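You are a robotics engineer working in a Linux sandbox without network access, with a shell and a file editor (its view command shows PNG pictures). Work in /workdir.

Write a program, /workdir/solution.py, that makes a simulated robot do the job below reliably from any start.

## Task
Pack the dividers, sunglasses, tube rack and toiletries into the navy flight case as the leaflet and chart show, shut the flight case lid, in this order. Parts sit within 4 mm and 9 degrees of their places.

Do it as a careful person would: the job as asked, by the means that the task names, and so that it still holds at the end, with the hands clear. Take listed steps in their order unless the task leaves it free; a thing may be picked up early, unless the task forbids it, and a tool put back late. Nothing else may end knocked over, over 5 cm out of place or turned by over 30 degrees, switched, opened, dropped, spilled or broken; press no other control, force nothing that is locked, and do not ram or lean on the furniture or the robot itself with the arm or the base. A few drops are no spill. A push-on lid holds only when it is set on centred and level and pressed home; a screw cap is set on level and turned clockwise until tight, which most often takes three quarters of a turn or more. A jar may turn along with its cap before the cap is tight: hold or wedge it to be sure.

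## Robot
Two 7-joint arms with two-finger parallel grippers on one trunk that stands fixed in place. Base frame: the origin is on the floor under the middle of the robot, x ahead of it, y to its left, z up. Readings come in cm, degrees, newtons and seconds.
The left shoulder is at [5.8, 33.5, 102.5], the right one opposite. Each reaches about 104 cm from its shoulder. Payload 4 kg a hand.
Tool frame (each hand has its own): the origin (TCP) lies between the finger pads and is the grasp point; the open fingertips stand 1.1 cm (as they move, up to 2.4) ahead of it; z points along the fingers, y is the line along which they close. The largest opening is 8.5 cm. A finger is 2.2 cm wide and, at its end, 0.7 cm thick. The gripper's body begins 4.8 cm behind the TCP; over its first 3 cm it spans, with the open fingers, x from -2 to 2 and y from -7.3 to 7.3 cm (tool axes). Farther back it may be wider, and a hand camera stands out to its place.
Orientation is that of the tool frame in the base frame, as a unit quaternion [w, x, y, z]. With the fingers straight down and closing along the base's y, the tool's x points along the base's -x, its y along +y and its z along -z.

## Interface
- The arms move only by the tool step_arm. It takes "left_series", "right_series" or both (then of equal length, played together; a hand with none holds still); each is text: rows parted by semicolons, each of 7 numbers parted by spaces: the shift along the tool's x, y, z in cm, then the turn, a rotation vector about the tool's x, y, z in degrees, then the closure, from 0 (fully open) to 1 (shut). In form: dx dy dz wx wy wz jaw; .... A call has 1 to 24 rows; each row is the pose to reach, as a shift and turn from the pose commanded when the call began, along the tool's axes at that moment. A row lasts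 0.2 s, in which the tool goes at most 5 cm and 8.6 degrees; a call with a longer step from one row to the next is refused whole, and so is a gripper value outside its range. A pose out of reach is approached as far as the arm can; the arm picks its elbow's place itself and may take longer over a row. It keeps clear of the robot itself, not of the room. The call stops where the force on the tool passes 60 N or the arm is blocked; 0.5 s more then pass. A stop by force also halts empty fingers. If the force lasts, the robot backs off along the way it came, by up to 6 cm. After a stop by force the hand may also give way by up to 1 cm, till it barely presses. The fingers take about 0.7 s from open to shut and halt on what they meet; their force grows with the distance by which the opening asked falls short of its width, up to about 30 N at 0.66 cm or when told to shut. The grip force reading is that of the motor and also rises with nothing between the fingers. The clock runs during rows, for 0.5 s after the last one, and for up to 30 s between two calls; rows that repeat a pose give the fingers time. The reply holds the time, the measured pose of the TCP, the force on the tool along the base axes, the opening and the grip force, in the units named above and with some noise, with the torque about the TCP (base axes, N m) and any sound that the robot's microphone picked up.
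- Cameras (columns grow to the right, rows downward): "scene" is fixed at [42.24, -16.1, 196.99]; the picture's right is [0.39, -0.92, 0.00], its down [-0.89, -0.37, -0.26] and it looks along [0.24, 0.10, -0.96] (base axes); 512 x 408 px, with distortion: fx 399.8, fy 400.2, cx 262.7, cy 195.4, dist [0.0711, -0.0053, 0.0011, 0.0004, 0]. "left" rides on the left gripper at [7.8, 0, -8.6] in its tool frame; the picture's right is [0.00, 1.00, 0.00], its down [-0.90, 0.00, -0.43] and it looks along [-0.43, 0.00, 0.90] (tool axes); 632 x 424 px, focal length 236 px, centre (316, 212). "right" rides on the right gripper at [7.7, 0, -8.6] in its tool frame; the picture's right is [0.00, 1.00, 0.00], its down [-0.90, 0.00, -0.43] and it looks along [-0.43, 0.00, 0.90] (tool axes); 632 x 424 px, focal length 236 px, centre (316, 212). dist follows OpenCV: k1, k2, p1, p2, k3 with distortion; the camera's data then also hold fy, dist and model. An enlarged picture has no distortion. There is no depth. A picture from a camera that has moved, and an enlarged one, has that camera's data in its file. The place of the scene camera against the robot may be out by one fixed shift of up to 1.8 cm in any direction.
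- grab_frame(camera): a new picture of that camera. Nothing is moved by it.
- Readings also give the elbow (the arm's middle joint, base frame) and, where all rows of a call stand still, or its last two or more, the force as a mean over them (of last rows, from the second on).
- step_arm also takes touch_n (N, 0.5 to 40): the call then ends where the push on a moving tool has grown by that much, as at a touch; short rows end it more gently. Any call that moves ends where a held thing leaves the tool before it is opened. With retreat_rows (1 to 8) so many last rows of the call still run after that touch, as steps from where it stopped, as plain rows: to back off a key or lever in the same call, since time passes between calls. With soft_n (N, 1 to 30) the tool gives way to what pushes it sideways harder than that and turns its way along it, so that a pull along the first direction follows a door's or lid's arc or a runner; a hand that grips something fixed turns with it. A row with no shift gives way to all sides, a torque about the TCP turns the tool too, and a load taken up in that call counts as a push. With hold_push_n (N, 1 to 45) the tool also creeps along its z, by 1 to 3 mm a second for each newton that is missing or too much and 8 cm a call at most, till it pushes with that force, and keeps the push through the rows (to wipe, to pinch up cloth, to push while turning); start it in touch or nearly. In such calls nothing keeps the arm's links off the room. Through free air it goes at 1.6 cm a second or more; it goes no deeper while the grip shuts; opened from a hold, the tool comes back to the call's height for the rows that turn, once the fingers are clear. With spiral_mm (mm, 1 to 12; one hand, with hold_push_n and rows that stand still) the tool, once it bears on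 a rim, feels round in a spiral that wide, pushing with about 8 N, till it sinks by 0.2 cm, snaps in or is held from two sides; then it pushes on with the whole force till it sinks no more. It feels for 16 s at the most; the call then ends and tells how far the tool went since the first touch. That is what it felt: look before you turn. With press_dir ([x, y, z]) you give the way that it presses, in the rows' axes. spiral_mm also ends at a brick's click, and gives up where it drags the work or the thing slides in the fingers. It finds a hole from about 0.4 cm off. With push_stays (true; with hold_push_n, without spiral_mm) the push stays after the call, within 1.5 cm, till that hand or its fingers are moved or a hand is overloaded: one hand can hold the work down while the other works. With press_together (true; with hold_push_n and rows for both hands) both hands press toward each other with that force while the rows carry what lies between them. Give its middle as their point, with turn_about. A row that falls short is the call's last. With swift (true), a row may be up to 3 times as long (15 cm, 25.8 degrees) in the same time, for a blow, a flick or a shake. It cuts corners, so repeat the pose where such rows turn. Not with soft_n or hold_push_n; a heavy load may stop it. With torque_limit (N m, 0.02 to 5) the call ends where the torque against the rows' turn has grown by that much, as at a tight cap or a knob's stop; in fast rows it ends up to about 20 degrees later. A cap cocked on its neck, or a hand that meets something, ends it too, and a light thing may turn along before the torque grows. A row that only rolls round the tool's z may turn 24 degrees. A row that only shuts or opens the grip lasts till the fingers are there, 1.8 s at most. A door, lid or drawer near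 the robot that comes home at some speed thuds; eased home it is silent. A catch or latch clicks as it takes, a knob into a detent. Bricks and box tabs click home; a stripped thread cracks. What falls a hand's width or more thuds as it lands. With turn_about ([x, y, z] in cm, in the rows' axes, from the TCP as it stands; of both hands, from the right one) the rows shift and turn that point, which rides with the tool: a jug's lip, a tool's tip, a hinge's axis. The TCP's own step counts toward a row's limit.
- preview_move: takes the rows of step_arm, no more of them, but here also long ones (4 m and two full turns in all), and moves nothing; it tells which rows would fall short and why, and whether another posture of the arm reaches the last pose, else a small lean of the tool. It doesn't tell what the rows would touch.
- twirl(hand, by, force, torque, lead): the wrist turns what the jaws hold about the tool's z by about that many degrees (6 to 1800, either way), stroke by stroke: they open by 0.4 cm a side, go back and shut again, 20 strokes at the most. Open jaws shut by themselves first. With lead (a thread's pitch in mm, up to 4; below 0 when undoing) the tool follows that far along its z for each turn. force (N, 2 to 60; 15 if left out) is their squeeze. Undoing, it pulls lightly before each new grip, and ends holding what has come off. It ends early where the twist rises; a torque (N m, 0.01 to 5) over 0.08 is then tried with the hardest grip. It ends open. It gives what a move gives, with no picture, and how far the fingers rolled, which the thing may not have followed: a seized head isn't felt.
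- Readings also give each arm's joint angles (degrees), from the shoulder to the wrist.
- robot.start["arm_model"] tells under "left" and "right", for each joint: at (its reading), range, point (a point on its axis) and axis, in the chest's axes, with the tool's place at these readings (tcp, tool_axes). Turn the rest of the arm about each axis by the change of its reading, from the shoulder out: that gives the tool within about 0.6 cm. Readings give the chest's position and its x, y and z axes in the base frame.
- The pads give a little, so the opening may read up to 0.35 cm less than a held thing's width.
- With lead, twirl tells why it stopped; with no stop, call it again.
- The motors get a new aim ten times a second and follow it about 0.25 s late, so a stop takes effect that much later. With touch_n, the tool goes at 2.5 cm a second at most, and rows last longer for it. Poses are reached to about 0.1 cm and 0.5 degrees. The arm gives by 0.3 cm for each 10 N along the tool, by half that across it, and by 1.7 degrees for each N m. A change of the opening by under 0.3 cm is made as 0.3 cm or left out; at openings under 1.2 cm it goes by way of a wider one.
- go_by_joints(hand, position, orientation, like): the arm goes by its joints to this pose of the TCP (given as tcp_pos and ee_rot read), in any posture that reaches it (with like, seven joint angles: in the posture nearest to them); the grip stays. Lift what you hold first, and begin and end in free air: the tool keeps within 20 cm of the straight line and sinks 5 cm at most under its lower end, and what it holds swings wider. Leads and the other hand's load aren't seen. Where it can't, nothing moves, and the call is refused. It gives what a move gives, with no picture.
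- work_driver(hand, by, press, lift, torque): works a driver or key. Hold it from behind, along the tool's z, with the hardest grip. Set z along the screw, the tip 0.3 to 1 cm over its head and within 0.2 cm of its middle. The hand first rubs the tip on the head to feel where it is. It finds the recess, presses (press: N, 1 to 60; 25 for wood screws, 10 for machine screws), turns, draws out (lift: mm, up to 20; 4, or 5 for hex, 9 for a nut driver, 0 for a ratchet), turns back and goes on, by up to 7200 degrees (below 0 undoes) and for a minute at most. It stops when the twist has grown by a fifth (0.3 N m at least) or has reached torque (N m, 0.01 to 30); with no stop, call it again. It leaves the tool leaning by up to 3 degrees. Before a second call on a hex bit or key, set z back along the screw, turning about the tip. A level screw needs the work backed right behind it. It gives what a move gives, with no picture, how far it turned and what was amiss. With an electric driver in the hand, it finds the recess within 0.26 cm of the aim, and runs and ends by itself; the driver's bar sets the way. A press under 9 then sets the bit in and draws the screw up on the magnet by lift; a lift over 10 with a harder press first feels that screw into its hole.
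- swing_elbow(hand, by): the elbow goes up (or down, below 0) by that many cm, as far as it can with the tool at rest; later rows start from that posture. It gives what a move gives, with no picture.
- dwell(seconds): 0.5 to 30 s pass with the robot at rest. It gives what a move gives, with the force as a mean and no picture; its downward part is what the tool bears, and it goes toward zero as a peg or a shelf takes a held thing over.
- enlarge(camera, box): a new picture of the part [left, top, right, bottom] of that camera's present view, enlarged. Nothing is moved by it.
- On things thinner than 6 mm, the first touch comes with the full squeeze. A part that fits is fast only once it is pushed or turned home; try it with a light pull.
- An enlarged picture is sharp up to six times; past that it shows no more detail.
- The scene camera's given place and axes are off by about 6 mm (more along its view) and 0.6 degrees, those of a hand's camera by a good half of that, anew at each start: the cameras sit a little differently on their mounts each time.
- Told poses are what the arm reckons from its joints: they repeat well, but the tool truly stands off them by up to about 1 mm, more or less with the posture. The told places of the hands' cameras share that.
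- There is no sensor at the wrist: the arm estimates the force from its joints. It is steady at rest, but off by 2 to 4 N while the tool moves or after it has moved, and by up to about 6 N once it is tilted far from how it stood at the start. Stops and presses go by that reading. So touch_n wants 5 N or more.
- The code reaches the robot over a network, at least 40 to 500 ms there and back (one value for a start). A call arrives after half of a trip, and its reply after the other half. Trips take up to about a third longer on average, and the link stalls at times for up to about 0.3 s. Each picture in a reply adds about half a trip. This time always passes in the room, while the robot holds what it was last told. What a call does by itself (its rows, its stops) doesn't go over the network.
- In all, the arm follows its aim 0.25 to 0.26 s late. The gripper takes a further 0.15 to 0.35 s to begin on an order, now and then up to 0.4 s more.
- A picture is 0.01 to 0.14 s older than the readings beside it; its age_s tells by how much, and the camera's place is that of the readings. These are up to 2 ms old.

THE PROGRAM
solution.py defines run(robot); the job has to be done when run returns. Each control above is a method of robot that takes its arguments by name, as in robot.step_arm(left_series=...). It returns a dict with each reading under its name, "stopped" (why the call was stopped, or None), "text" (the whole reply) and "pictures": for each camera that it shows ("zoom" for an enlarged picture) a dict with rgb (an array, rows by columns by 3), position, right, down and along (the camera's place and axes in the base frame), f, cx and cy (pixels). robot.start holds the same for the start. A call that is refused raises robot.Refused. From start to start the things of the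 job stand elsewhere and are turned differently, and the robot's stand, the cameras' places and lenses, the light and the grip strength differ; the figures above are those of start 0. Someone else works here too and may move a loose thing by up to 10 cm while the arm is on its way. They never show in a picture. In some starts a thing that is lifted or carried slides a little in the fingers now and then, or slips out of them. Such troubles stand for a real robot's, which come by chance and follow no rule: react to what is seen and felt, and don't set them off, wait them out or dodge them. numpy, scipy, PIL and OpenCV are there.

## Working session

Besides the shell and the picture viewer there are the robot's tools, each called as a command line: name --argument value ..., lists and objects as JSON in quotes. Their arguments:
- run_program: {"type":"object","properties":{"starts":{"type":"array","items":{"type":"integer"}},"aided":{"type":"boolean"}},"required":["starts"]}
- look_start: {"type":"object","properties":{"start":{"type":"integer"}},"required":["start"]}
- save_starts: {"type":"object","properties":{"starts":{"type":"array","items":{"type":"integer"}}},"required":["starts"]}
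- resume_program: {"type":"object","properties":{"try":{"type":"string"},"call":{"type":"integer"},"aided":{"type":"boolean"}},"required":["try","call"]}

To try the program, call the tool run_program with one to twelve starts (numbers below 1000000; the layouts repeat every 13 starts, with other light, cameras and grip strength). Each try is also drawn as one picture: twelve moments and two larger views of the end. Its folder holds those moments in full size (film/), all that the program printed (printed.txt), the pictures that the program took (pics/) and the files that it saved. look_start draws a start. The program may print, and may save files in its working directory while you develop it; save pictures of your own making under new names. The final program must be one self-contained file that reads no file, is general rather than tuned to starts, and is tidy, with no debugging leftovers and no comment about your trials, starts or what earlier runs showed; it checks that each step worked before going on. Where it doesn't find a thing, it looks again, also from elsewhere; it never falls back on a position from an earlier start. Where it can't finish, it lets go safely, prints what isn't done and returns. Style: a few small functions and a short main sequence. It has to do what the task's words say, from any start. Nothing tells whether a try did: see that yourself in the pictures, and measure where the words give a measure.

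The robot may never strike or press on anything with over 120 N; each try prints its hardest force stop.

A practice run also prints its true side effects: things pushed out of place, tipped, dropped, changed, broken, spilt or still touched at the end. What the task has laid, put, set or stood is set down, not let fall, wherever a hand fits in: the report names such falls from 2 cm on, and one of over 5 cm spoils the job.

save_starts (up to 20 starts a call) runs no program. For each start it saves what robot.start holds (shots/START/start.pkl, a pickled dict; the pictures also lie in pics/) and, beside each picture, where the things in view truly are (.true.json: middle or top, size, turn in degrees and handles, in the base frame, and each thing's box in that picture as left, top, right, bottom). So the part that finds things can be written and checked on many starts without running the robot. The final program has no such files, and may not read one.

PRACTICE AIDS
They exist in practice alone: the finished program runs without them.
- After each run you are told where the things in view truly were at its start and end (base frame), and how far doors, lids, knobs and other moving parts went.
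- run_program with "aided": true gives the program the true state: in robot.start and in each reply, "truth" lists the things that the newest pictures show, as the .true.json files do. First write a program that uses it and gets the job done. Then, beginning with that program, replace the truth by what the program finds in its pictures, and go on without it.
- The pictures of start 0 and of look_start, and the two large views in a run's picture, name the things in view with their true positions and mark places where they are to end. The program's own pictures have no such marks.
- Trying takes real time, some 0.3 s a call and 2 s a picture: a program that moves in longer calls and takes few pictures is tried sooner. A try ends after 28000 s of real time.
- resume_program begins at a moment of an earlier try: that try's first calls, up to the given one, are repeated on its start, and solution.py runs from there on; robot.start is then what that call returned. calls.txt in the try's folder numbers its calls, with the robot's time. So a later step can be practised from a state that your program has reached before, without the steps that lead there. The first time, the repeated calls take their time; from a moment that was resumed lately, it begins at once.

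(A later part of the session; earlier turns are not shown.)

View /workdir/v/a.png

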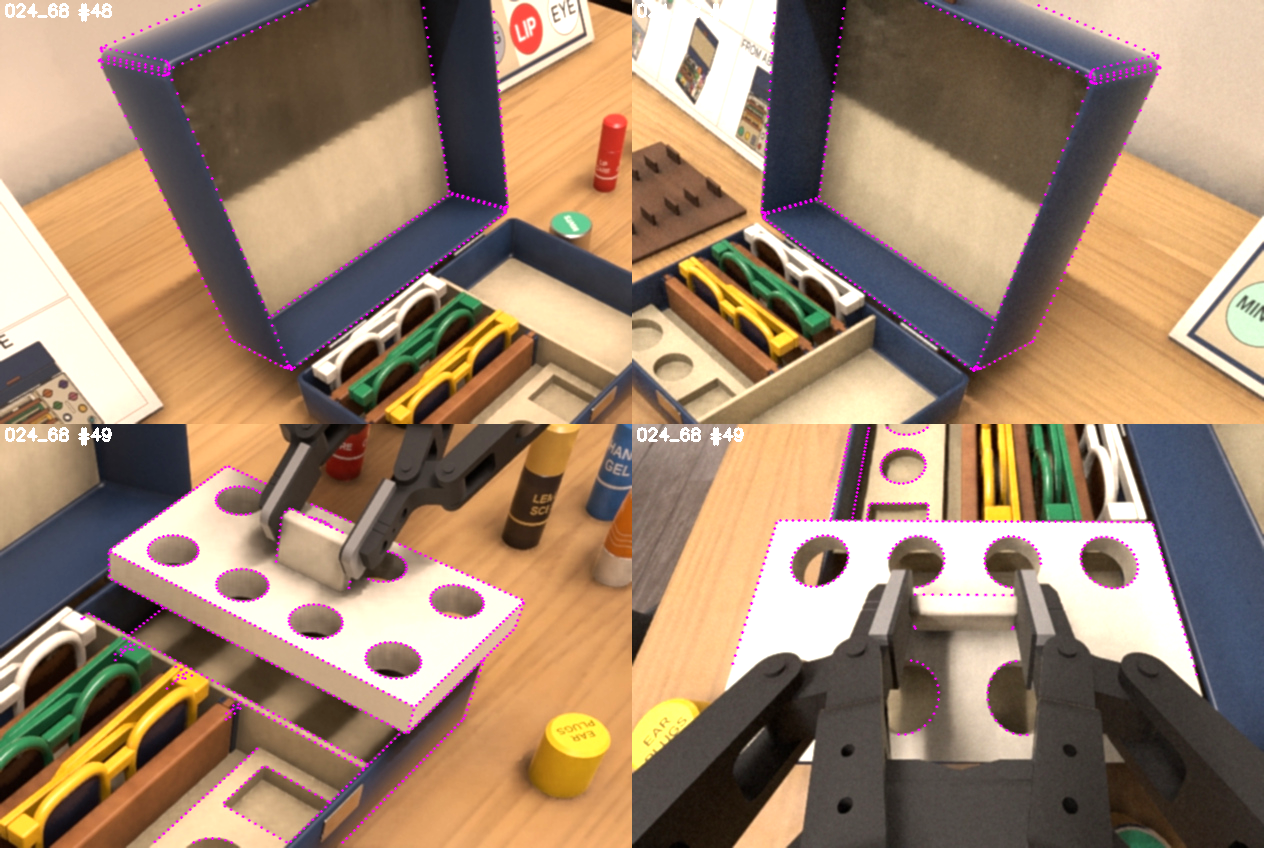

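```bash
cd /workdir/src; wc -l *.py; cat h_work.py
```

```text
  272 a_geometry.py
   10 b_colours.py
  207 b_shapes.py
  277 c_vision.py
  107 d_parts.py
  143 e_arm.py
  212 f_plan.py
  218 g_bench.py
  342 h_work.py
 1788 total
from g_bench import *
# ---------------------------------------------------------------- handling

TAB, TAB_WIDTH = (-11.0, 0, 0.75), 4.3


def stands(views, trusted=None):
    """Springs for the places that the views were taken from; the two arms agree only within a millimetre or two."""
    return {placed: spring for view in views if view.mount is not trusted for placed, spring in springs(view.stand, [0.08] * 6).items()}


def inspect(bench, part, holder, trusted=None):
    """Views of a part, and the springs for a fit to them; with a holder, they also show its place there and correct the holder's pose."""
    points = outline(part)
    if holder:
        points = np.vstack([points, outline(part, bench.goal(part)) * [1, 1, 0] + (bench.level + INSERT) * UP])
    views = bench.look(np.vstack([points + [1.2, 1.2, 0], points - [1.2, 1.2, 0]]))
    free = stands(views, trusted)
    if holder:
        free |= springs(holder, [0.2, 0.2, 0.1 if holder is bench.holes else 0.03, 0.01, 0.01, 0.5])
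        before=holder.pose
        quality, length = fit([holder], views, free, COARSE, bench.things(holder))[holder]
        note('   holder',quality,length,offset(before,holder.pose)[[0,1,2,5]],DEBUG('holder',[holder],views,bench.things(holder)) if quality<.25 else '') if quality<.4 or apart(before,holder.pose)[0]>.2 else 0
        if quality < 0.2 and length > 12:
            raise Trouble(f"the place for the {part.name} is not where it was")
    return views, free


def best_guess(bench, part, guesses, views, leeway, schedules, frame=None, also={}):
    """(quality, pose) of the best fit from any of the guesses, by any of the schedules of reaches."""
    return max((best_fits(part.shape, [(1, T) for T in guesses], views, bench.things(part), leeway, 999, 0, frame, also, reaches)[0]
                for reaches in schedules), key=lambda result: result[0])


def right_way_round(bench, part, views, free):
    """Of the poses in which a part would fill the same room, the one that the views bear out best."""
    def score(T):
        quality, T = best_guess(bench, part, [T], views, SNUG, [FINE], None, free)
        return quality + (0.1 * lettering(Placed(T, part.shape), views, bench.things(part)) if part.kind == "pot" else 0), T

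    turns = Rotation.create_group("O" if part.kind == "plug" else "D2").as_matrix()
    as_thought, best = score(part.pose), max((score(turned(part.pose, part.shape.centre, axes)) for axes in turns), key=lambda result: result[0])
    note('   way round',as_thought[0],best[0],apart(part.pose,best[1]))
    return best[1] if best[0] > as_thought[0] + (0.02 if part.pose[2, 2] > 0.95 else 0.005) else part.pose


def confirm(bench, part):
    """Looks whether a resting part is where it is thought to be, or has sunk into its place from there, and corrects its pose."""
    holder, guesses, leeway, schedules = bench.holder(part), [part.pose], [0.4, 0.4, 0.15, 1.5, 1.5, 5], [FINE, COARSE[1:]]
    inside = part.error(bench.goal(part))[0] < 1.5
    before=part.pose
    views, free = inspect(bench, part, holder if inside else None)
    if inside:
        seat, free = min(bench.goal(part) @ part.twins, key=lambda T: apart(T, part.pose)[1]), {}
        guesses = [part.pose, seat] if part.long else [pose(seat[:3, 3], part.pose[:3, :3])]
        leeway, schedules = (leeway, schedules) if part.long else ([0.06, 0.06, 0.1, 1.5, 1.5, 3], [FINE])
    elif part.pose[2, 2] < 0.9:
        leeway = [0.3] * 3 + [3] * 3
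    quality, part.pose = best_guess(bench, part, guesses, views, leeway, schedules, None, free)
    note('  confirm',quality,part.error(before),DEBUG('confirm',[part],views,bench.things(part)))
    if quality < WELL_SEEN[part.kind] * (0.5 if inside else 0.75):
        part.pose = None
        raise Trouble(f"the {part.name} is not where it was")
    if part.tumbled and (not inside or part.kind in ("plug", "pot")):
        part.pose = right_way_round(bench, part, views, free)


def find_hold(bench, arm, views, guesses):
    """Searches the views for the load, which may have slid or swung between the pads; tells whether it is there."""
    part, tool, pads, wanted = arm.load, arm.tool, (fingertip(arm.width) - 0.9) * UP, WELL_SEEN[arm.load.kind]
    free = stands(views, arm.mount)
    quality, part.pose = best_guess(bench, part, [tool @ hold for hold in guesses], views, part.play, [FINE, COARSE][:1 + part.long], tool, free)
    if quality < wanted:
        swings = [raised(turned(tool, pads, turn("y", angle)) @ hold, -slide)
                  for hold in guesses for angle in (0, 7, -7, 15, -15, 25, -25, 38, -38, 50, -50) for slide in (0, 0.8, 1.6)]
        other, T = best_guess(bench, part, swings, views, part.play * [4, 2.5, 4, 1.7, 3.3, 1.7], [COARSE[1:]], tool, free)
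        note('   search',quality,other,offset(arm.hold,inv(tool)@T)) if other>quality+0.06 else 0
        if other > max(quality + 0.08, 0.8 * wanted):
            quality, part.pose = other, T
    return quality > 0.4 * wanted


def measure(bench, arm, holder=None, guesses=()):
    """Measures how the load sits in the hand, with further guesses if that is in doubt, and where its holder is."""
    part, tool, things = arm.load, arm.tool, [arm.load] + [holder] * bool(holder)
    views, free = inspect(bench, part, holder, arm.mount)
    if not find_hold(bench, arm, views, [arm.hold, *guesses]):
        note(DEBUG('lost',things,views,bench.things(*things)))
        raise Trouble(f"the {part.name} is not to be seen in the hand")
    seen = fit(things, views, free | springs(part, part.play, tool), FINE, bench.things(*things))
    note('  measure',np.array([seen[t][0] for t in things]),'hold',offset(arm.hold,inv(tool)@part.pose),DEBUG('measure',things,views,bench.things(*things)))
    arm.hold = inv(tool) @ part.pose


def grasp(arm, start, tool, width):
    """Goes in from a start and shuts the fingers; tells whether they met the width, else opens them and backs off."""
    opening = arm.opening
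    arm.move(start)
    if arm.feel(tool) < 0.6:
        arm.set_jaws(0)
        note('  gripped',arm.read('width'),'of',width,arm.read('gripper_force'),arm.read('wrist_force'))
        if max(0.2, 0.6 * width - 0.3) < arm.read("width") < width + 0.7:
            return True
        arm.set_jaws(opening)
    note('  MISSED',offset(tool,arm.tool)[:3])
    arm.move(start, 1.0)
    return False


def release(arm):
    """Opens the fingers a little and draws them up off the load."""
    part, closing = arm.load, arm.tool[:3, 1]
    arm.load = None
    arm.set_jaws(eased(part, arm.width))
    arm.move(shifted(arm.aim, 2.5 * unit(UP - closing * closing[2])), 0.5)
    arm.move(lifted(arm.side, arm.aim, 4))


def hover(bench, arm, tool, heights):
    """The pose over a tool pose, at one of these heights, in which the hand and its load have room."""
    obstacles = bench.obstacles(arm)
    return max((lifted(arm.side, tool, height) for height in heights), key=lambda T: min(clearance(arm.side, T, arm.width, obstacles, arm.cargo), 1.0))


def pick(bench, part, packing):
    """Takes a part with the hand that suits it best; gives that arm, or None if no hand gets at it."""
    for _ in range(4):
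        planner, planned = bench.planner(part, packing), part.pose
        hold = planner.first_hold()
        if hold is None:
            return None
        (side, grip), (start, tool, opening) = hold, planner.take(*hold, "here")[1]
        note(part.name,side,'at',apply(planned,part.shape.centre),'grip',grip.tool[:3,3],grip.width,grip.cost,ang(tool),'cost',planner.take(*hold,'here')[0],opening)
        arm = bench.arms[side]
        bench.park(bench.arms[OTHER[side]])
        if arm.opening > opening:
            arm.set_jaws(opening)
        bench.travel(arm, start)
        arm.set_jaws(opening)
        confirm(bench, part)
        if (part.error(planned) > [0.5, 6]).any():
            continue
        change = part.pose @ inv(planned)
        step = np.r_[apply(change, tool[:3, 3]) - tool[:3, 3], 0, 0, rotvec(change[:3, :3])[2] * bool(part.twin)]
        if grasp(arm, nudged(tool, step) @ inv(tool) @ start, nudged(tool, step), grip.width):
            square = inv(grip.square.tool)
            arm.load, arm.hold = part, square if part.kind == "divider" else inv(grip.tool)
            arm.move(hover(bench, arm, arm.aim, (3, 4.5, 6)), 0.6)
            measure(bench, arm, guesses=between(arm.hold, square, round(apart(arm.hold, square)[1] / 4)))
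            return arm
        part.failures += [tool[:3, 3]] * 2
    raise Trouble(f"the fingers do not get hold of the {part.name}")


def lower(arm, end, depth, wiggle, spiral):
    """Lowers the load by a depth to a tool pose, circling a little or feeling round for the way in; gives the height that is left."""
    arm.move(raised(end, depth))
    if wiggle:
        arm.play([shifted(end, turn("z", 45 * k) @ [wiggle, 0, depth - 0.1 - 0.04 * k]) for k in range(24)], touch_n=6)
    arm.feel(end, 0.16)
    note('  down',offset(end,arm.tool)[:3],arm.read('wrist_force'))
    if spiral and offset(end, arm.tool)[2] > 0.55 and stretch(arm.side, arm.tool) < 72:
        arm.play([arm.aim] * 4, hold_push_n=8, spiral_mm=3, press_dir=(-UP @ arm.tool[:3, :3]).tolist())
        note('  spiral',offset(end,arm.tool)[:3])
    return offset(end, arm.tool)[2]


def put(bench, arm, tool, holder, wiggle):
    """Sets the load on the table or into its holder, and lets it go there; if it does not go home, lifts it again."""
    part, planned, base = arm.load, arm.hold, holder or Placed(np.eye(4))
    place, entry = inv(base.pose) @ tool @ planned, ENTRY[part.kind] if holder else 0.5
    beyond = 0.2 * ((tool @ planned)[2, 3] < (bench.goal(part)[2, 3] if holder else bench.level) + 0.15)

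    def over(height):
        return raised(base.pose @ place, height) @ inv(arm.hold)

    def as_planned():
        measure(bench, arm, holder)
        return (part.error(arm.tool @ planned) < [0.6, 6]).all() and put_cost(arm.side, over(0), arm.width, bench.walls, entry)[0] < NEVER

    note('  put',ang(tool),*(('ease',offset(part.place,place)[2]) if holder else ('stage',tool[:3,3])),'gap',clearance(arm.side,tool,arm.width+.5,bench.obstacles(arm)),'reach',stretch(arm.side,tool))
    bench.travel(arm, hover(bench, arm, tool, entry + np.array([2.5, 5, 8])))
    if not as_planned():
        return
    arm.move(over(entry + 0.4), 1.0)
    if as_planned() and lower(arm, over(-beyond), entry + 0.3 + beyond, wiggle, holder and part.kind in ("bottle", "plug", "pot")) < 0.35 + beyond:
        with suppress(Trouble):
            if holder:
                measure(bench, arm, holder)
            if (apart(over(0), arm.tool) < [0.5, 5]).all():
                return release(arm)
    note('  CAUGHT',offset(over(0),arm.tool))
    part.failures.append(tool[:3, 3])
    if arm.load:
        arm.move(raised(arm.aim, max(offset(arm.aim, over(entry + 0.4))[2], 0)), 0.5)
        arm.move(lifted(arm.side, arm.aim, 2.5), 0.5)
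        measure(bench, arm)


def hand_over(bench, giver, grip, meeting):
    """Passes the load to the other hand; gives that arm."""
    part, taker = giver.load, bench.arms[OTHER[giver.side]]
    note('  hand over',grip.tool[:3,3],grip.width,ang(meeting@inv(giver.hold)),ang(meeting@grip.tool))
    bench.travel(giver, meeting @ inv(giver.hold))
    measure(bench, giver)
    taker.set_jaws(grip.width + 2.0)
    bench.travel(taker, backed(part.pose @ grip.tool, STAND_OFF))
    measure(bench, giver)
    if not grasp(taker, backed(part.pose @ grip.tool, STAND_OFF), part.pose @ grip.tool, grip.width):
        raise Trouble(f"the {taker.side} hand missed the {part.name}")
    giver.load, taker.load, taker.hold = None, part, inv(grip.tool)
    giver.set_jaws(giver.width + 1.0)
    giver.move(backed(giver.aim, STAND_OFF), 1.0)
    bench.park(giver)
    measure(bench, taker)
    return taker


def bring(bench, arm, packing):
    """Brings the load to its place or, if it is to be taken afresh or only moved aside, onto the bare table."""
    part = arm.load
    for wiggle in [0.1 * (part.kind == "rack")] * 2 + [0.12, 0.2, 0.12, 0.25]:
        planner, grip = bench.planner(part, packing), Grip(inv(arm.hold), arm.width)
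        cost, where = planner.deliver(arm.side, grip)
        passing = planner.pass_on(arm.side, grip)[1] if cost > PASSING + 2 else None
        if passing:
            arm = hand_over(bench, arm, *passing)
        elif cost < NEVER:
            put(bench, arm, planner.put(arm.side, grip, where)[1], bench.holder(part) if where == "goal" else None, wiggle)
        if not arm.load:
            if part.pose is None:
                raise Trouble(f"the {part.name} slipped out of the fingers")
            return confirm(bench, part)
    raise Trouble(f"the {part.name} cannot be set down in its place")


def lid_arc(bench, angle, tilt):
    """The tool's poses on the lid's tab, from where the lid stands to an angle."""
    case, angles = bench.case.pose, np.linspace(bench.lid_angle, angle, 6 + int(abs(angle - bench.lid_angle) / 2.5))
    return [backed(pose(apply(lid_pose(case, a), TAB), case[:3, :3] @ tool_axes(np.interp(a, [0, LID_OPEN], [50, tilt]), 0, 0)),
                   fingertip(TAB_WIDTH) - 0.5) for a in angles]


def lid_lead(bench, angle):
    """(room, side, tilt) for the free hand that has the most room to lead the lid to an angle."""
    def room(side, tilt):
        arc, obstacles = lid_arc(bench, angle, tilt), np.concatenate([bench.walls, bench.things(bench.lid, bench.case)])
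        return min(1.5, *(clearance(side, T, 6.0, obstacles) for T in arc[::2] + [arc[-1], backed(arc[0], STAND_OFF)])) - 0.002 * tilt

    return max((room(side, tilt), side, tilt) for side in SIDES for tilt in (38, 48, 58) if not bench.arms[side].load)


def swing_lid(bench, angle):
    """Leads the lid by its tab to an angle, and looks whether it stays there."""
    _, side, tilt = lid_lead(bench, angle)
    note('lid to',angle,side,tilt,_)
    arm, arc = bench.arms[side], lid_arc(bench, angle, tilt)
    bench.park(bench.arms[OTHER[side]])
    bench.travel(arm, backed(arc[0], STAND_OFF))
    arm.set_jaws(6.0)
    if not grasp(arm, backed(arc[0], STAND_OFF), arc[0], TAB_WIDTH):
        raise Trouble("the fingers missed the lid's tab")
    if arm.play(arc[1:-2]):
        arm.move(arc[-1], 0.2, touch_n=8)
    note('  lid end',offset(arc[-1],arm.tool),arm.read('wrist_force'))
    arm.set_jaws(6.0)
    arm.move(backed(arm.aim, STAND_OFF), 1.0)
    bench.lid_angle = angle
    bench.settle()
    bench.park(arm)
    if not bench.find_lid(bench.look(outline(bench.lid))) or abs(bench.lid_angle - angle) > (6 if angle else 1.5):
        raise Trouble("the lid is not where it was led")


def clear_way(bench, part):
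    """Moves aside what keeps the hands from a part: the lid, or a part that is to be packed later."""
    others = [other for other in bench.to_pack if other is not part and other.pose is not None]
    nearest = sorted(others, key=lambda other: gaps(part.body, other.body, 30.0).min())[:4]
    for angle, other in itertools.product((LID_OPEN, LID_AJAR, 0), [None] + nearest):
        swing = abs(angle - bench.lid_angle) > 10
        if not (swing and lid_lead(bench, angle)[0] < 0) and bench.planner(part, False, angle, other).first_hold():
            if swing:
                return swing_lid(bench, angle)
            if arm := other and pick(bench, other, False):
                return bring(bench, arm, False)
    raise Trouble(f"no hand gets at the {part.name}")


def pack(bench, part):
    """Handles a part till it is seen in its place."""
    if part.pose is None:
        if bench.tours % 2 == 0:
            swing_lid(bench, LID_AJAR if bench.lid_angle > 80 else LID_OPEN)
        raise Trouble(f"the {part.name} is not to be seen")
    for attempt in range(6):
        note('  is off by',part.error(bench.goal(part))) if part.error(bench.goal(part))[0]<3 else 0
        if (part.error(bench.goal(part)) < [0.34, 7.5]).all():
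            bench.packed.append(part)
            return bench.settle()
        if arm := pick(bench, part, bench.lid_angle > 90):
            if bench.lid_angle < 90:
                swing_lid(bench, LID_OPEN)
            bring(bench, arm, True)
            part.failures += [(bench.goal(part) @ twin @ inv(arm.hold))[:3, 3] for twin in part.twins[:2] if attempt]
        else:
            clear_way(bench, part)
    raise Trouble(f"the {part.name} does not come to sit in its place")


def let_go(bench, arm):
    """Lowers the load as it is, onto the nearest clear place on the table, and opens the fingers."""
    part, corners = arm.load, outline(arm.load)
    middle, low = corners.mean(0), corners[:, 2].min()
    spots = sorted([middle] + [stage[:3, 3] for stage in bench.stages(part)], key=lambda spot: np.linalg.norm(spot - middle))
    downs = [shifted(arm.tool, [*(spot - middle)[:2], bench.level + 1.5 - low]) for spot in spots]
    down = max(downs, key=lambda T: min(clearance(arm.side, T, arm.width, bench.obstacles(arm), arm.cargo), 0.8))
    with suppress(Trouble):
        if apart(arm.tool, down)[0] > 4:
            bench.travel(arm, hover(bench, arm, down, (2, 4)))
    if arm.load:
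        arm.feel(raised(arm.aim, bench.level - 1 - outline(part)[:, 2].min()))
        release(arm)


def run(robot):
    bench = Bench(robot)
    for _ in range(12):
        try:
            bench.survey()
            if not bench.to_pack:
                if bench.lid_angle > 1.5:
                    swing_lid(bench, 0)
                return print("All is packed and the lid is shut.")
            for part in bench.to_pack:
                pack(bench, part)
        except (Trouble, robot.Refused) as trouble:
            print(f"Looking again: {trouble}.")
            for arm in bench.arms.values():
                with suppress(Trouble, robot.Refused):
                    if arm.load:
                        let_go(bench, arm)
    print("Not done: " + "".join(f"packing the {part.name}, " for part in bench.to_pack) + "shutting the lid.")
```

```bash
cd /workdir/src; cat g_bench.py
```

```text
from f_plan import *
# ---------------------------------------------------------------- the work place

STATIONS = [(50, 8, 102, 30, 0, 0), (60, 18, 102, 10, 0, 80), (72, 30, 106, 28, -10, -20), (66, 46, 100, 35, -70, -80), (50, 38, 102, 30, 0, 0)]
TILES = [(0, 0, 316, 212), (316, 0, 632, 212), (0, 190, 316, 402), (316, 190, 632, 402)]


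def station(side, x, y, z, tilt, heading, roll):
    """A tool pose given for the left arm, mirrored for the right one."""
    s = SIDES[side]
    return pose((x, s * y, z), tool_axes(tilt, s * heading, s * roll))


class Bench:
    """The robot's arms and all that is known of the table."""

    def __init__(self, robot):
        readings = dict(robot.start)
        self.arms = {side: Arm(robot, side, readings) for side in SIDES}
        self.case, self.lid, self.lid_angle = Placed(None, case_shape()), Placed(None, lid_shape()), LID_OPEN
        self.holes, self.parts, self.packed, self.tours = Placed(None, rack_shape(True)), packing_list(), [], 0
        self.walls = np.concatenate([block(40, 150, -99, 99, 0, 90), block(79, 150, -99, 99, 0, 100)])
        self.level, self.boards, self.floor, self.bare = None, NOTHING, None, None

    @property
    def to_pack(self):
        return [part for part in self.parts if part not in self.packed]

    def holder(self, part):
        return self.holes if part.kind in ("tube", "bottle") else self.case

    def goal(self, part):
        return self.holder(part).pose @ part.place

    def settle(self):
        """Lets the lid, the rack's holes and the packed parts follow the case."""
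        self.lid.pose, self.holes.pose = lid_pose(self.case.pose, self.lid_angle), self.case.pose @ pose(RACK_PLACE)
        for part in (part for part in self.parts if part in self.packed):
            part.pose = self.goal(part)

    def things(self, *without):
        parts = [self.holes if part.kind == "rack" and part in self.packed else part for part in self.parts if part not in without]
        return np.concatenate([self.boards, bodies([thing for thing in [self.case, self.lid] + parts if thing not in without])])

    def obstacles(self, arm, *without):
        return np.concatenate([self.walls, self.things(arm.load, *without), self.arms[OTHER[arm.side]].body])

    def rest(self, side):
        """Where an idle hand waits, with its camera on the case."""
        y = 0 if self.case.pose is None else np.clip(self.case.pose[1, 3], -10, 10)
        return shifted(station(side, 46, 32, 102, 55, -50, -50), [0, y, 0])

    def travel(self, arm, target):
        arm.travel(target, self.obstacles(arm), [station(arm.side, 55, y, 104, 25, 0, 0) for y in (30, 5)])

    def park(self, arm):
        if apart(arm.tool, self.rest(arm.side))[0] > 2:
            self.travel(arm, self.rest(arm.side))
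        if arm.opening:
            arm.set_jaws(0)

    def look(self, points):
        """A close view of these points from each camera that has them before it."""
        views = []
        for side, arm in self.arms.items():
            local = apply(inv(arm.tool @ arm.mount.pose), points.mean(0))
            if (abs(local[:2]) * FOCAL < local[2] * FIELD / 2).all():
                views += arm.pictures([arm.frame(points)], self.arms[OTHER[side]].body)
        return views

    def tour(self):
        """Views of the whole table, taken by each empty hand in turn, and from other places each time."""
        views, aside = [], turn("z", 140 * self.tours + 120) @ [5.0 * bool(self.tours), 0, 0]
        self.tours += 1
        for arm in sorted(self.arms.values(), key=lambda arm: arm.tool[0, 3], reverse=True):
            self.park(arm)
        for side, arm in self.arms.items():
            own = []
            for T in (station(side, *place) for place in STATIONS):
                with suppress(Trouble):
                    self.travel(arm, T if clearance(side, shifted(T, aside), 0, self.obstacles(arm)) < 2 else shifted(T, aside))
                own += arm.pictures(TILES, self.arms[OTHER[side]].body)
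            arm.mount.wood = wood_shade(own)
            self.park(arm)
            views += own + arm.pictures(TILES[:2] + [(200, 70, 432, 226)], self.arms[OTHER[side]].body)
        return views

    def refine(self, parts, views):
        """Fits the case, these parts and the cameras' places to all the views together; tells how well the case fits."""
        free = springs(self.case, FLAT)
        for arm in self.arms.values():
            free |= springs(arm.mount, [0.03 if self.packed else 0.37] * 6)
        for view in views:
            free |= springs(view.stand, [0.04] * 3 + [0.05] * 3)
        for part in parts:
            free |= springs(part, LOOSE)
        seen = fit([self.case] + parts, views, free, (0.5, 0.4, 0.3, 0.2, 0.1, 0.1), self.things(self.case, *parts))
        self.level = self.case.pose[2, 3]
        self.settle()
        note('refine',seen[self.case][0],self.case.pose[:3,3])
        return seen[self.case][0]

    def find_case(self, views):
        """Finds the case with its open lid, and by it how the cameras sit on the hands."""
        votes = Votes(views, (40, -50, 66), (105, 50, 106), 1.2, NOTHING)
        matches = votes.matches(open_case_shape(), [pose((0, 0, z), turn("z", yaw)) for z in np.arange(68, 80, 1.2) for yaw in range(-60, 61, 6)])
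        results = []
        for _, T in matches[:3]:
            self.case.pose = T
            seen = fit([self.case], views[::2] + views[1::4], springs(self.case, FLAT), (1.5, 1.2, 1.0, 0.7, 0.5, 0.3), NOTHING)
            results.append((seen[self.case][0], self.case.pose))
        self.case.pose = max(results, key=lambda result: result[0])[1]
        self.settle()
        if self.refine([], views) < 0.4:
            raise Trouble("the open case is not to be seen")

    def find_lid(self, views):
        """Measures how far the lid is open; tells whether it was seen."""
        for angles, wanted in (([self.lid_angle], 0.35), (range(0, 106, 4), 0.25)):
            guesses = [(1, lid_pose(self.case.pose, angle)) for angle in angles]
            quality, T = best_fits(self.lid.shape, guesses, views, self.things(self.lid), [0.05, 0.05, 0.05, 0.01, 3, 0.01], 99, 0, self.case.pose @ HINGE)[0]
            note('lid',quality,rotvec((inv(self.case.pose) @ T)[:3, :3])[1],DEBUG('lid',[Placed(T,self.lid.shape)],views[:2],self.case.body))
            if quality > wanted:
                self.lid_angle = rotvec((inv(self.case.pose) @ T)[:3, :3])[1]
                self.settle()
                return True
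        return False

    def review(self, views):
        """Forgets the parts that are not where they were, and notes whether the one in hand last is in its place."""
        for part in self.to_pack[:1]:
            if part.pose is None and self.tours > 1:
                part.pose = self.goal(part)
        for part in (part for part in self.parts if part.pose is not None):
            quality, length = fit([part], views, springs(part, LOOSE), COARSE[2:], self.things(part))[part]
            note('  review',part.name,quality,length,part.error(self.goal(part)) if part in self.packed else '') if part in self.packed or quality<WELL_SEEN[part.kind] else 0
            if part not in self.packed:
                part.pose = part.pose if quality > WELL_SEEN[part.kind] else None
            elif quality < 0.12 and length > 60:
                self.packed.remove(part)
                part.pose = None
            elif quality > WELL_SEEN[part.kind] and (part.error(self.goal(part)) > [0.5, 10]).any():
                self.packed.remove(part)
        self.settle()

    def find_parts(self, views, upset, doubt):
        """Searches the views for the parts whose poses are not known, and takes the clearest finds first."""
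        lost = [part for part in self.parts if part.pose is None]
        votes = Votes(views, (44, -62, self.level + 0.2), (104, 58, self.level + 9.5), 0.4, self.things())
        found = []
        for shape, part in {part.shape: part for part in lost}.items():
            matches = votes.matches(shape, part.stances(self.level, upset))
            fits = best_fits(shape, matches, views, self.things(), LOOSE, (16 if part.long else 8) + 12 * upset)
            upright = [(quality, stood(T, shape, self.level)) for quality, T in fits if abs(T[2, 2]) > 0.95]
            fits += best_fits(shape, upright, views, self.things(), LOOSE, 5, reaches=COARSE[2:])
            found += [(quality - WELL_SEEN[part.kind] - doubt, shape, T) for quality, T in fits]
        for margin, shape, T in sorted(found, key=lambda result: -result[0] - 0.04 * (result[2][2, 2] > 0.9)):
            part = next((part for part in lost if part.shape is shape and part.pose is None), None)
            if part and margin > 0 and gaps(moved(T, shape.body), self.things()).min() > -0.8:
                part.pose, part.tumbled = T, upset > 0
                note('  found',part.name,upset,margin+WELL_SEEN[part.kind]+doubt,apply(T,shape.centre),T[2,:3]) if self.tours>1 or upset or T[2,2]<.95 else 0

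    def floor_votes(self, views):
        return Votes(views, (44, -66, self.level + 0.2), (112, 66, self.level + 0.5), 0.4, self.things())

    def map_table(self, views):
        """Notes what else the hands have to keep clear of, and where the table is bare but for the parts."""
        votes = self.floor_votes(views)
        self.walls = np.concatenate([block(40, 150, -99, 99, 0, self.level), block(0, 150, -99, -61, 0, self.level + 15), find_tray(votes)])
        standing = [part for part in self.to_pack if part.pose is not None and outline(part)[:, 2].min() < self.level + 0.3]
        self.floor, self.bare = votes, cv2.medianBlur(votes.floor("wood", "shade"), 5) | cv2.dilate(votes.covered(standing), np.ones((7, 7)))

    def survey(self):
        """Looks the table over and brings all poses up to date."""
        views = self.tour()
        DEBUG('survey',[],views,NOTHING)
        if self.case.pose is None or self.refine([], views) < 0.35:
            self.find_case(views)
        if not len(self.boards):
            self.boards = find_boards(self.floor_votes(views))
        self.find_lid(views[::3])
        self.review(views)
        if self.tours == 1:
            self.find_parts(views, 0, 0)
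            self.refine([part for part in self.parts if part.pose is not None], views)
        for upset, doubt in ((1, 0.08), (2, 0)):
            if any(part.pose is None for part in self.parts):
                self.find_parts(views, upset, doubt)
        self.map_table(views)
        note('missing',[p.name for p in self.parts if p.pose is None])

    def stages(self, part):
        """Upright poses for a part at five places on the bare table, the handiest first."""
        free = self.bare & ~self.floor.covered([other for other in self.parts if other is not part and other.pose is not None])
        room = cv2.distanceTransform(np.pad(free, 1), cv2.DIST_L2, 5)[1:-1, 1:-1] * self.floor.step
        cells = np.argwhere(room > 2.5)[::7]
        spots, others, found = self.floor.places(cells), self.things(part), []
        worth = np.minimum(room[tuple(cells.T)], 4 + part.shape.radius) - 0.12 * np.hypot(2 * (spots[:, 0] - 64), spots[:, 1] - self.case.pose[1, 3])
        for spot in spots[np.argsort(-worth)]:
            if len(found) < 5 and all(np.linalg.norm(spot - poses[0][:2, 3]) > 8 for poses in found):
                poses = [pose([*spot, self.level], turn("z", yaw)) for yaw in range(0, part.twin or 1, 45)]
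                poses = [T for T in poses if room[tuple(self.floor.cells(outline(part, T)).T)].min() > 0.8
                         and gaps(moved(T, part.shape.body), others).min() > 1]
                found += [poses] * bool(poses)
        return [T for poses in found for T in poses]

    def planner(self, part, packing, lid_angle=None, without=None):
        """A planner for a part, which may brush past the sunglasses and dividers that stand loose beside it.

        It may suppose that the lid stands at another angle, or that another part is gone.
        """
        soft = [other for other in self.to_pack if other.kind in ("divider", "sunglasses") and other not in (part, without)]
        lid = self.lid.body if lid_angle is None else moved(lid_pose(self.case.pose, lid_angle), self.lid.shape.body)
        slim = bodies(soft)
        slim[:, 4, 1] = np.maximum(slim[:, 4, 1] - 0.25, 0.05)
        fixed = np.concatenate([self.walls, self.things(part, self.lid, without, *soft), lid, slim])
        obstacles = {side: np.concatenate([fixed, moved(self.rest(OTHER[side]), hand_body(0.0))]) for side in SIDES}
        return Planner(part, self.goal(part) if packing else None, obstacles | {None: fixed}, self.level, self.stages(part))
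```

```bash
cd /workdir/src; cat c_vision.py
```

```text
from b_shapes import *
# ---------------------------------------------------------------- seeing

SHADE_LOW, SHADE_STEP, SHADE_BINS = np.float32([-1.6, -1.7, -2.6]), np.float32([0.03, 0.05, 0.14]), (100, 58, 26)


def shades(rgb):
    """Red over green, blue over green and brightness, as logarithms."""
    return np.log(rgb + np.float32(8)) @ np.float32([[1, 0, 1 / 3], [-1, -1, 1 / 3], [0, 1, 1 / 3]])


@lru_cache(None)
def colour_table():
    """For each bin of shades, how likely each colour is."""
    grid = SHADE_LOW + SHADE_STEP * (np.indices(SHADE_BINS).reshape(3, -1).T + 0.5)
    odds = np.zeros((len(COLOURS), len(grid)), np.float32)
    if colour_odds() is None: return odds+0.5,odds+0.5
    for name, share, mean, cov in colour_odds():
        off = grid - mean
        odds[COLOURS.index(name)] += share * (1 + (off @ np.linalg.inv(cov) * off).sum(1) / 8) ** -5.5 / np.sqrt(np.linalg.det(cov))
    return (odds / (odds.sum(0) + 0.05)).T.copy(), odds / (odds + 1.0 + np.where(np.arange(len(COLOURS))[:, None] > 1, odds[:2].sum(0), 0))


class Placed:
    """Something whose pose is estimated, with its shape if it has one."""

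    def __init__(self, where=None, shape=None):
        self.pose, self.shape = where, shape

    @property
    def body(self):
        return moved(self.pose, self.shape.body)


def outline(thing, T=None):
    return apply(thing.pose if T is None else T, thing.shape.corners)


class View:
    """A picture, with the tool's pose (stand) and the camera's mount that it was taken from."""

    def __init__(self, picture, stand, mount, hands):
        self.stand, self.mount, self.hands = stand, mount, hands
        self.f, self.middle = picture["f"], np.array([picture["cx"], picture["cy"]])
        self.rgb, self.size = cv2.GaussianBlur(picture["rgb"], (0, 0), 0.8), np.array(picture["rgb"].shape[1::-1])

    @property
    def camera(self):
        return self.stand.pose @ self.mount.pose

    def project(self, points):
        local = apply(inv(self.camera), points)
        return local[..., :2] / np.maximum(local[..., 2:], 0.1) * self.f + self.middle, local[..., 2]

    def rays(self, pixels):
        return np.c_[(pixels - self.middle) / self.f, np.ones(len(pixels))] @ self.camera[:3, :3].T

    def holds(self, pixels, border=3):
        return ((pixels > border) & (pixels < self.size - border)).all(-1)

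    def bins(self, rgb):
        """The bins of these colours' shades, measured against the table top as this camera sees it."""
        cells = ((shades(rgb) - self.mount.wood - SHADE_LOW) / SHADE_STEP).astype(np.int32)
        return np.ravel_multi_index(np.moveaxis(cells, -1, 0), SHADE_BINS, mode="clip")

    def open_depths(self, others):
        """For every fourth pixel, how far the view is clear of the hands and the other blocks."""
        pixels = np.indices(self.size // 4 + 1).transpose(1, 2, 0) * 4.0 + 2
        eye, rays = self.camera[:3, 3], np.array_split(self.rays(pixels.reshape(-1, 2)), 16)
        depths = [np.minimum(first_hit(eye, some, self.hands, 0.3), first_hit(eye, some, others)) for some in rays]
        return np.concatenate(depths).reshape(pixels.shape[:2])


def wood_shade(views):
    """The shade of the table top, which fills most of these views."""
    values = np.vstack([shades(view.rgb[::6, ::6]).reshape(-1, 3) for view in views])
    return np.median(values[(abs(values - [0.26, -0.42, 4.9]) < [0.2, 0.2, 0.7]).all(1)], axis=0)


def facing(views, thing):
    """The views that have some of the thing in them."""
    def has(view):
        pixel, depth = view.project(apply(thing.pose, thing.shape.centre))
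        return depth > 0 and view.holds(pixel, -0.6 * thing.shape.radius * view.f / depth)
    return [view for view in views if has(view)]


def showing(thing, view, others):
    """The thing's edge samples that a view should show, and which of them are silhouettes."""
    eye = view.camera[:3, 3]
    i, rim = thing.shape.seen_from(apply(inv(thing.pose), eye))
    points = apply(thing.pose, thing.shape.points[i])
    pixels, depth = view.project(points)
    shows = view.holds(pixels) & (depth > 2)
    shows[shows] = ((first_hit(eye, points[shows] - eye, view.hands, 0.1) > 1 - 0.3 / depth[shows])
                    & (first_hit(eye, points[shows] - eye, others) > 1 - 0.15 / depth[shows]))
    return i[shows], rim[shows]


def match_edges(thing, view, i, rim, reach):
    """For each edge sample, the plane through the eye and the picture's edge nearby, and how sure that edge is."""
    shape, axes = thing.shape, thing.pose[:3, :3]
    points = apply(thing.pose, shape.points[i])
    pixels, depth = view.project(points)
    lengthwise = unit(view.project(points + 0.02 * shape.ways[i] @ axes.T)[0] - pixels)
    across = lengthwise[:, ::-1] * [-1, 1]
    outward = view.project(points + 0.02 * (shape.n1[i] + shape.n2[i]) @ axes.T)[0] - pixels
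    across *= np.where((across * outward).sum(1) < 0, -1, 1)[:, None]
    spread = np.maximum(reach * view.f / depth, 1.2)[:, None]
    stride = np.maximum(spread / 6, 1)
    steps = np.arange(-14.0, 15.0) * stride
    line = pixels[:, None] + steps[..., None] * across[:, None]
    rgb = sum(cv2.remap(view.rgb, (line + k * lengthwise[:, None] - 0.5).astype(np.float32), None, cv2.INTER_LINEAR,
                        borderMode=cv2.BORDER_REPLICATE) / np.float32(3) for k in (-2, 0, 2))
    profile = np.log(rgb + 25)
    slope = np.linalg.norm(profile[:, 2:] - profile[:, :-2], axis=2)
    own = colour_table()[1][shape.colour[i, None], view.bins(rgb)]
    inside, outside = own[:, :-4], own[:, 4:]
    likeness = np.where(rim[:, None], inside * (1 - 0.6 * outside), np.maximum(inside, outside))
    peak = (slope[:, 1:-1] >= np.maximum(slope[:, 2:], slope[:, :-2])) & (abs(steps[:, 2:-2]) < 2 * spread)
    clear = np.clip(slope[:, 1:-1] / 0.2 - 0.15, 0, 1.5)
    score = peak * np.sqrt(clear) * (0.2 + likeness) * np.exp(-0.5 * (steps[:, 2:-2] / spread) ** 2)
    row, best = np.arange(len(i)), score.argmax(1)
    a, b, c = (slope[row, best + k] for k in range(3))
    shift = steps[row, best + 2] + stride[:, 0] * np.clip(0.5 * (a - c) / (a - 2 * b + c - 1e-9), -1, 1)
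    found = pixels + shift[:, None] * across
    normals = unit(cross(view.rays(found), view.rays(found + 10 * lengthwise)))
    sure = (score[row, best] > 0) * np.minimum(clear[row, best], 1) * (0.2 + 0.8 * likeness[row, best])
    return points, normals, sure, depth / view.f


def springs(placed, leeway, frame=None):
    """What holds a pose near its estimate, given its leeway along and about the axes of a frame (its own, or another)."""
    frame = placed.pose if frame is None else frame
    lever = np.eye(6)
    lever[:3, 3:] = np.radians(cross(np.eye(3), frame[:3, 3] - placed.pose[:3, 3])).T
    scaled = np.kron(np.eye(2), frame[:3, :3].T) @ lever / np.array(leeway, float)[:, None]
    return {placed: scaled.T @ scaled}


def fit(things, views, free, reaches, others):
    """Moves the poses in free (each with its springs) till the things' edges lie on the pictures'.

    Gives for each thing how well its edges are met, from 0 to 1, and how much edge was to be seen.
    """
    slots = {placed: np.arange(6 * k, 6 * k + 6) for k, placed in enumerate(free)}
    before = {placed: placed.pose for placed in free}
    stiffness = block_diag(*free.values())
    for round_, reach in enumerate(reaches):
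        if round_ % 3 == 0:
            blocks = {thing: np.concatenate([others] + [t.body for t in things if t is not thing]) for thing in things}
            sights = [(thing, view, *showing(thing, view, blocks[thing])) for thing in things for view in facing(views, thing)]
        met, terms = {thing: np.zeros(2) for thing in things}, []
        for thing, view, i, rim in (sight for sight in sights if (~sight[0].shape.printed[sight[2]]).sum() > 3):
            i, rim = (values[~thing.shape.printed[i] | (reach < 0.22)] for values in (i, rim))
            points, normals, sure, pixel = match_edges(thing, view, i, rim, reach)
            miss = (normals * (points - view.camera[:3, 3])).sum(1)
            slant = (unit(points - view.camera[:3, 3]) @ thing.pose[:3, :3] * thing.shape.ways[i]).sum(1)
            length, noise = thing.shape.length[i] * np.minimum(3 - 3 * slant ** 2, 1), np.hypot(0.03, 0.7 * pixel)
            met[thing] += length @ (sure * np.exp(-0.5 * (miss / (1.5 * noise)) ** 2)), length.sum()
            columns, slopes = [np.zeros(0, int)], [np.zeros((len(i), 0))]
            for placed, sign, frame in ((thing, 1, np.eye(4)), (view.stand, -1, np.eye(4)), (view.mount, -1, view.stand.pose)):
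                if placed in slots:
                    n, arm = normals @ frame[:3, :3], apply(inv(frame), points) - placed.pose[:3, 3]
                    columns.append(slots[placed])
                    slopes.append(sign * np.c_[n, np.radians(cross(arm, n))])
            terms.append((np.concatenate(columns), np.hstack(slopes), miss, sure * length / noise ** 2, noise))
        home, step = np.concatenate([offset(placed.pose, before[placed]) for placed in free]), np.zeros(len(stiffness))
        for width in (0.8, 0.5, 0.4, 0.3):
            hessian, pull = stiffness.copy(), stiffness @ home
            for columns, slopes, miss, weight, noise in terms:
                weighted = slopes.T * (weight / (1 + ((miss + slopes @ step[columns]) / np.maximum(width * reach, 0.6 * noise)) ** 2))
                hessian[np.ix_(columns, columns)] += weighted @ slopes
                pull[columns] -= weighted @ miss
            step = np.linalg.solve(hessian, pull)
        for placed, slot in slots.items():
            placed.pose = nudged(placed.pose, step[slot])
    return {thing: (good / (total + 3), total) for thing, (good, total) in met.items()}


class Votes:
    """For each cell of a box of space, how much of each colour the views show in line with it."""

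    def __init__(self, views, low, high, step, others):
        self.low, self.step = np.array(low, float), step
        self.size = np.ceil((high - self.low) / step).astype(int)
        layer = self.low + step * np.indices((*self.size[:2], 1)).reshape(3, -1).T
        depths, table = [view.open_depths(others) for view in views], colour_table()[0]
        self.shares = np.zeros((len(COLOURS), self.size[2], len(layer)), np.uint8)
        for z in range(self.size[2]):
            sums, count = np.zeros((len(layer), len(COLOURS)), np.float32), np.full((len(layer), 1), 0.7)
            for view, clear in zip(views, depths):
                pixels, depth = view.project(layer + z * step * UP)
                i = np.flatnonzero(view.holds(pixels) & (depth > 2))
                i = i[depth[i] < clear[tuple(pixels[i].astype(int).T // 4)] + step]
                sums[i] += table[view.bins(view.rgb[tuple(pixels[i].astype(int).T[::-1])])]
                count[i] += 1
            self.shares[:, z] = (100 * sums / count).T

    def floor(self, *colours):
        """Which cells of the lowest layer mostly show these colours."""
        return np.uint8(self.shares[[COLOURS.index(colour) for colour in colours], 0].sum(0).reshape(self.size[:2]) > 45)

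    def places(self, cells):
        return self.low[:2] + self.step * np.reshape(cells, (-1, 2))

    def cells(self, points):
        return np.clip(np.rint((points[:, :2] - self.low[:2]) / self.step), 0, self.size[:2] - 1).astype(np.int32)

    def covered(self, things):
        """Which cells of a layer lie under these things."""
        mask = np.zeros(self.size[:2], np.uint8)
        for thing in things:
            cv2.fillConvexPoly(mask, cv2.convexHull(self.cells(outline(thing))[:, ::-1].copy()), 1)
        return mask

    def matches(self, shape, stances):
        """Each stance (a pose at x = y = 0) moved to the cells where it fits best, as (score, pose), best first."""
        inside, around = shape.probes
        area, pad = self.size[0] * self.size[1], int(2 * shape.radius / self.step + 4) * self.size[1]
        shares = {colour: np.pad(self.shares[colour], ((0, 0), (pad, pad))).astype(np.int16) for colour in inside}
        anything = sum(shares.values()) ** 2 // 100
        shares = {colour: share ** 2 // 100 + anything for colour, share in shares.items()}

        def mean(volume, points):
            x, y, z = np.rint((points - self.low * UP) / self.step).astype(int).T
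            keep = (z >= 0) & (z < self.size[2])
            total = np.zeros(area, np.int16)
            for start, level in zip(pad + x[keep] * self.size[1] + y[keep], z[keep]):
                total += volume[level, start:start + area]
            return total.astype(np.float32) / max(keep.sum(), 1)

        found = []
        for stance in stances:
            means = [mean(shares[colour], apply(stance, points)) for colour, points in inside.items()]
            score = (np.sqrt(means[0] * means[-1]) / 2 - mean(anything, apply(stance, around))).reshape(self.size[:2]) / 100
            for _ in range(4):
                x, y = np.unravel_index(score.argmax(), score.shape)
                found.append((score[x, y], shifted(stance, [*(self.low[:2] + self.step * np.array([x, y])), 0])))
                near = int(2.5 / self.step)
                score[max(x - near, 0):x + near + 1, max(y - near, 0):y + near + 1] = -1
        return sorted(found, key=lambda match: -match[0])


def find_boards(votes):
    """The leaflet and the chart, as blocks that lean back from the long white edges at their feet."""
    white, pale = votes.floor("white"), cv2.dilate(votes.floor("white", "grey", "lining"), np.ones((4, 1)), anchor=(0, 0))
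    edge = cv2.dilate(white & ~np.roll(white, 1, 0) & np.roll(votes.floor("wood", "shade"), 3, 0), np.ones((2, 1)), anchor=(0, 0))
    boards = [NOTHING]
    for _ in range(2):
        lines = cv2.HoughLinesP(edge, 1.5, np.radians(0.5), 40, minLineLength=22 / votes.step, maxLineGap=16 / votes.step)
        if lines is None:
            break
        ends = max(lines.reshape(-1, 2, 2).tolist(), key=lambda ends: np.sum(cv2.line(0 * edge, *ends, 1, 2) & edge))
        columns, rows = np.transpose(ends)
        line = np.polyfit(columns, rows, 1)
        across = np.arange(edge.shape[1])
        breaks = across[pale[np.clip(np.polyval(line, across), 0, len(edge) - 1).astype(int), across] == 0]
        columns = [breaks[breaks < min(columns)].max(initial=0), breaks[breaks > max(columns)].min(initial=across[-1])]
        cells = np.c_[np.polyval(line, columns), columns]
        cv2.line(edge, *cells[:, ::-1].astype(int).tolist(), 0, 25)
        right, left = votes.places(cells)
        half = np.linalg.norm(left - right) / 2 + 1
        foot = pose([*(right + left) / 2, votes.low[2]], turn("z", -np.degrees(np.arctan(line[0]))) @ turn("y", 25))
        boards.append(moved(foot, block(0, 25, -half, half, 0, 35)))
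    return np.concatenate(boards)


def find_tray(votes):
    """The low brown tray, as a block."""
    brown = cv2.morphologyEx(votes.floor("tray"), cv2.MORPH_OPEN, np.ones((7, 7)))
    patches = cv2.findContours(cv2.morphologyEx(brown, cv2.MORPH_CLOSE, np.ones((35, 35))), cv2.RETR_EXTERNAL, cv2.CHAIN_APPROX_NONE)[0]
    if not patches:
        return NOTHING
    (x, y), sides, yaw = cv2.minAreaRect(np.float32(votes.places(max(patches, key=cv2.contourArea)[..., ::-1])))
    a, b = np.array(sides) / 2 + 0.3
    return moved(pose((x, y, votes.low[2]), turn("z", yaw)), block(-a, a, -b, b, -1, 0.45))
```

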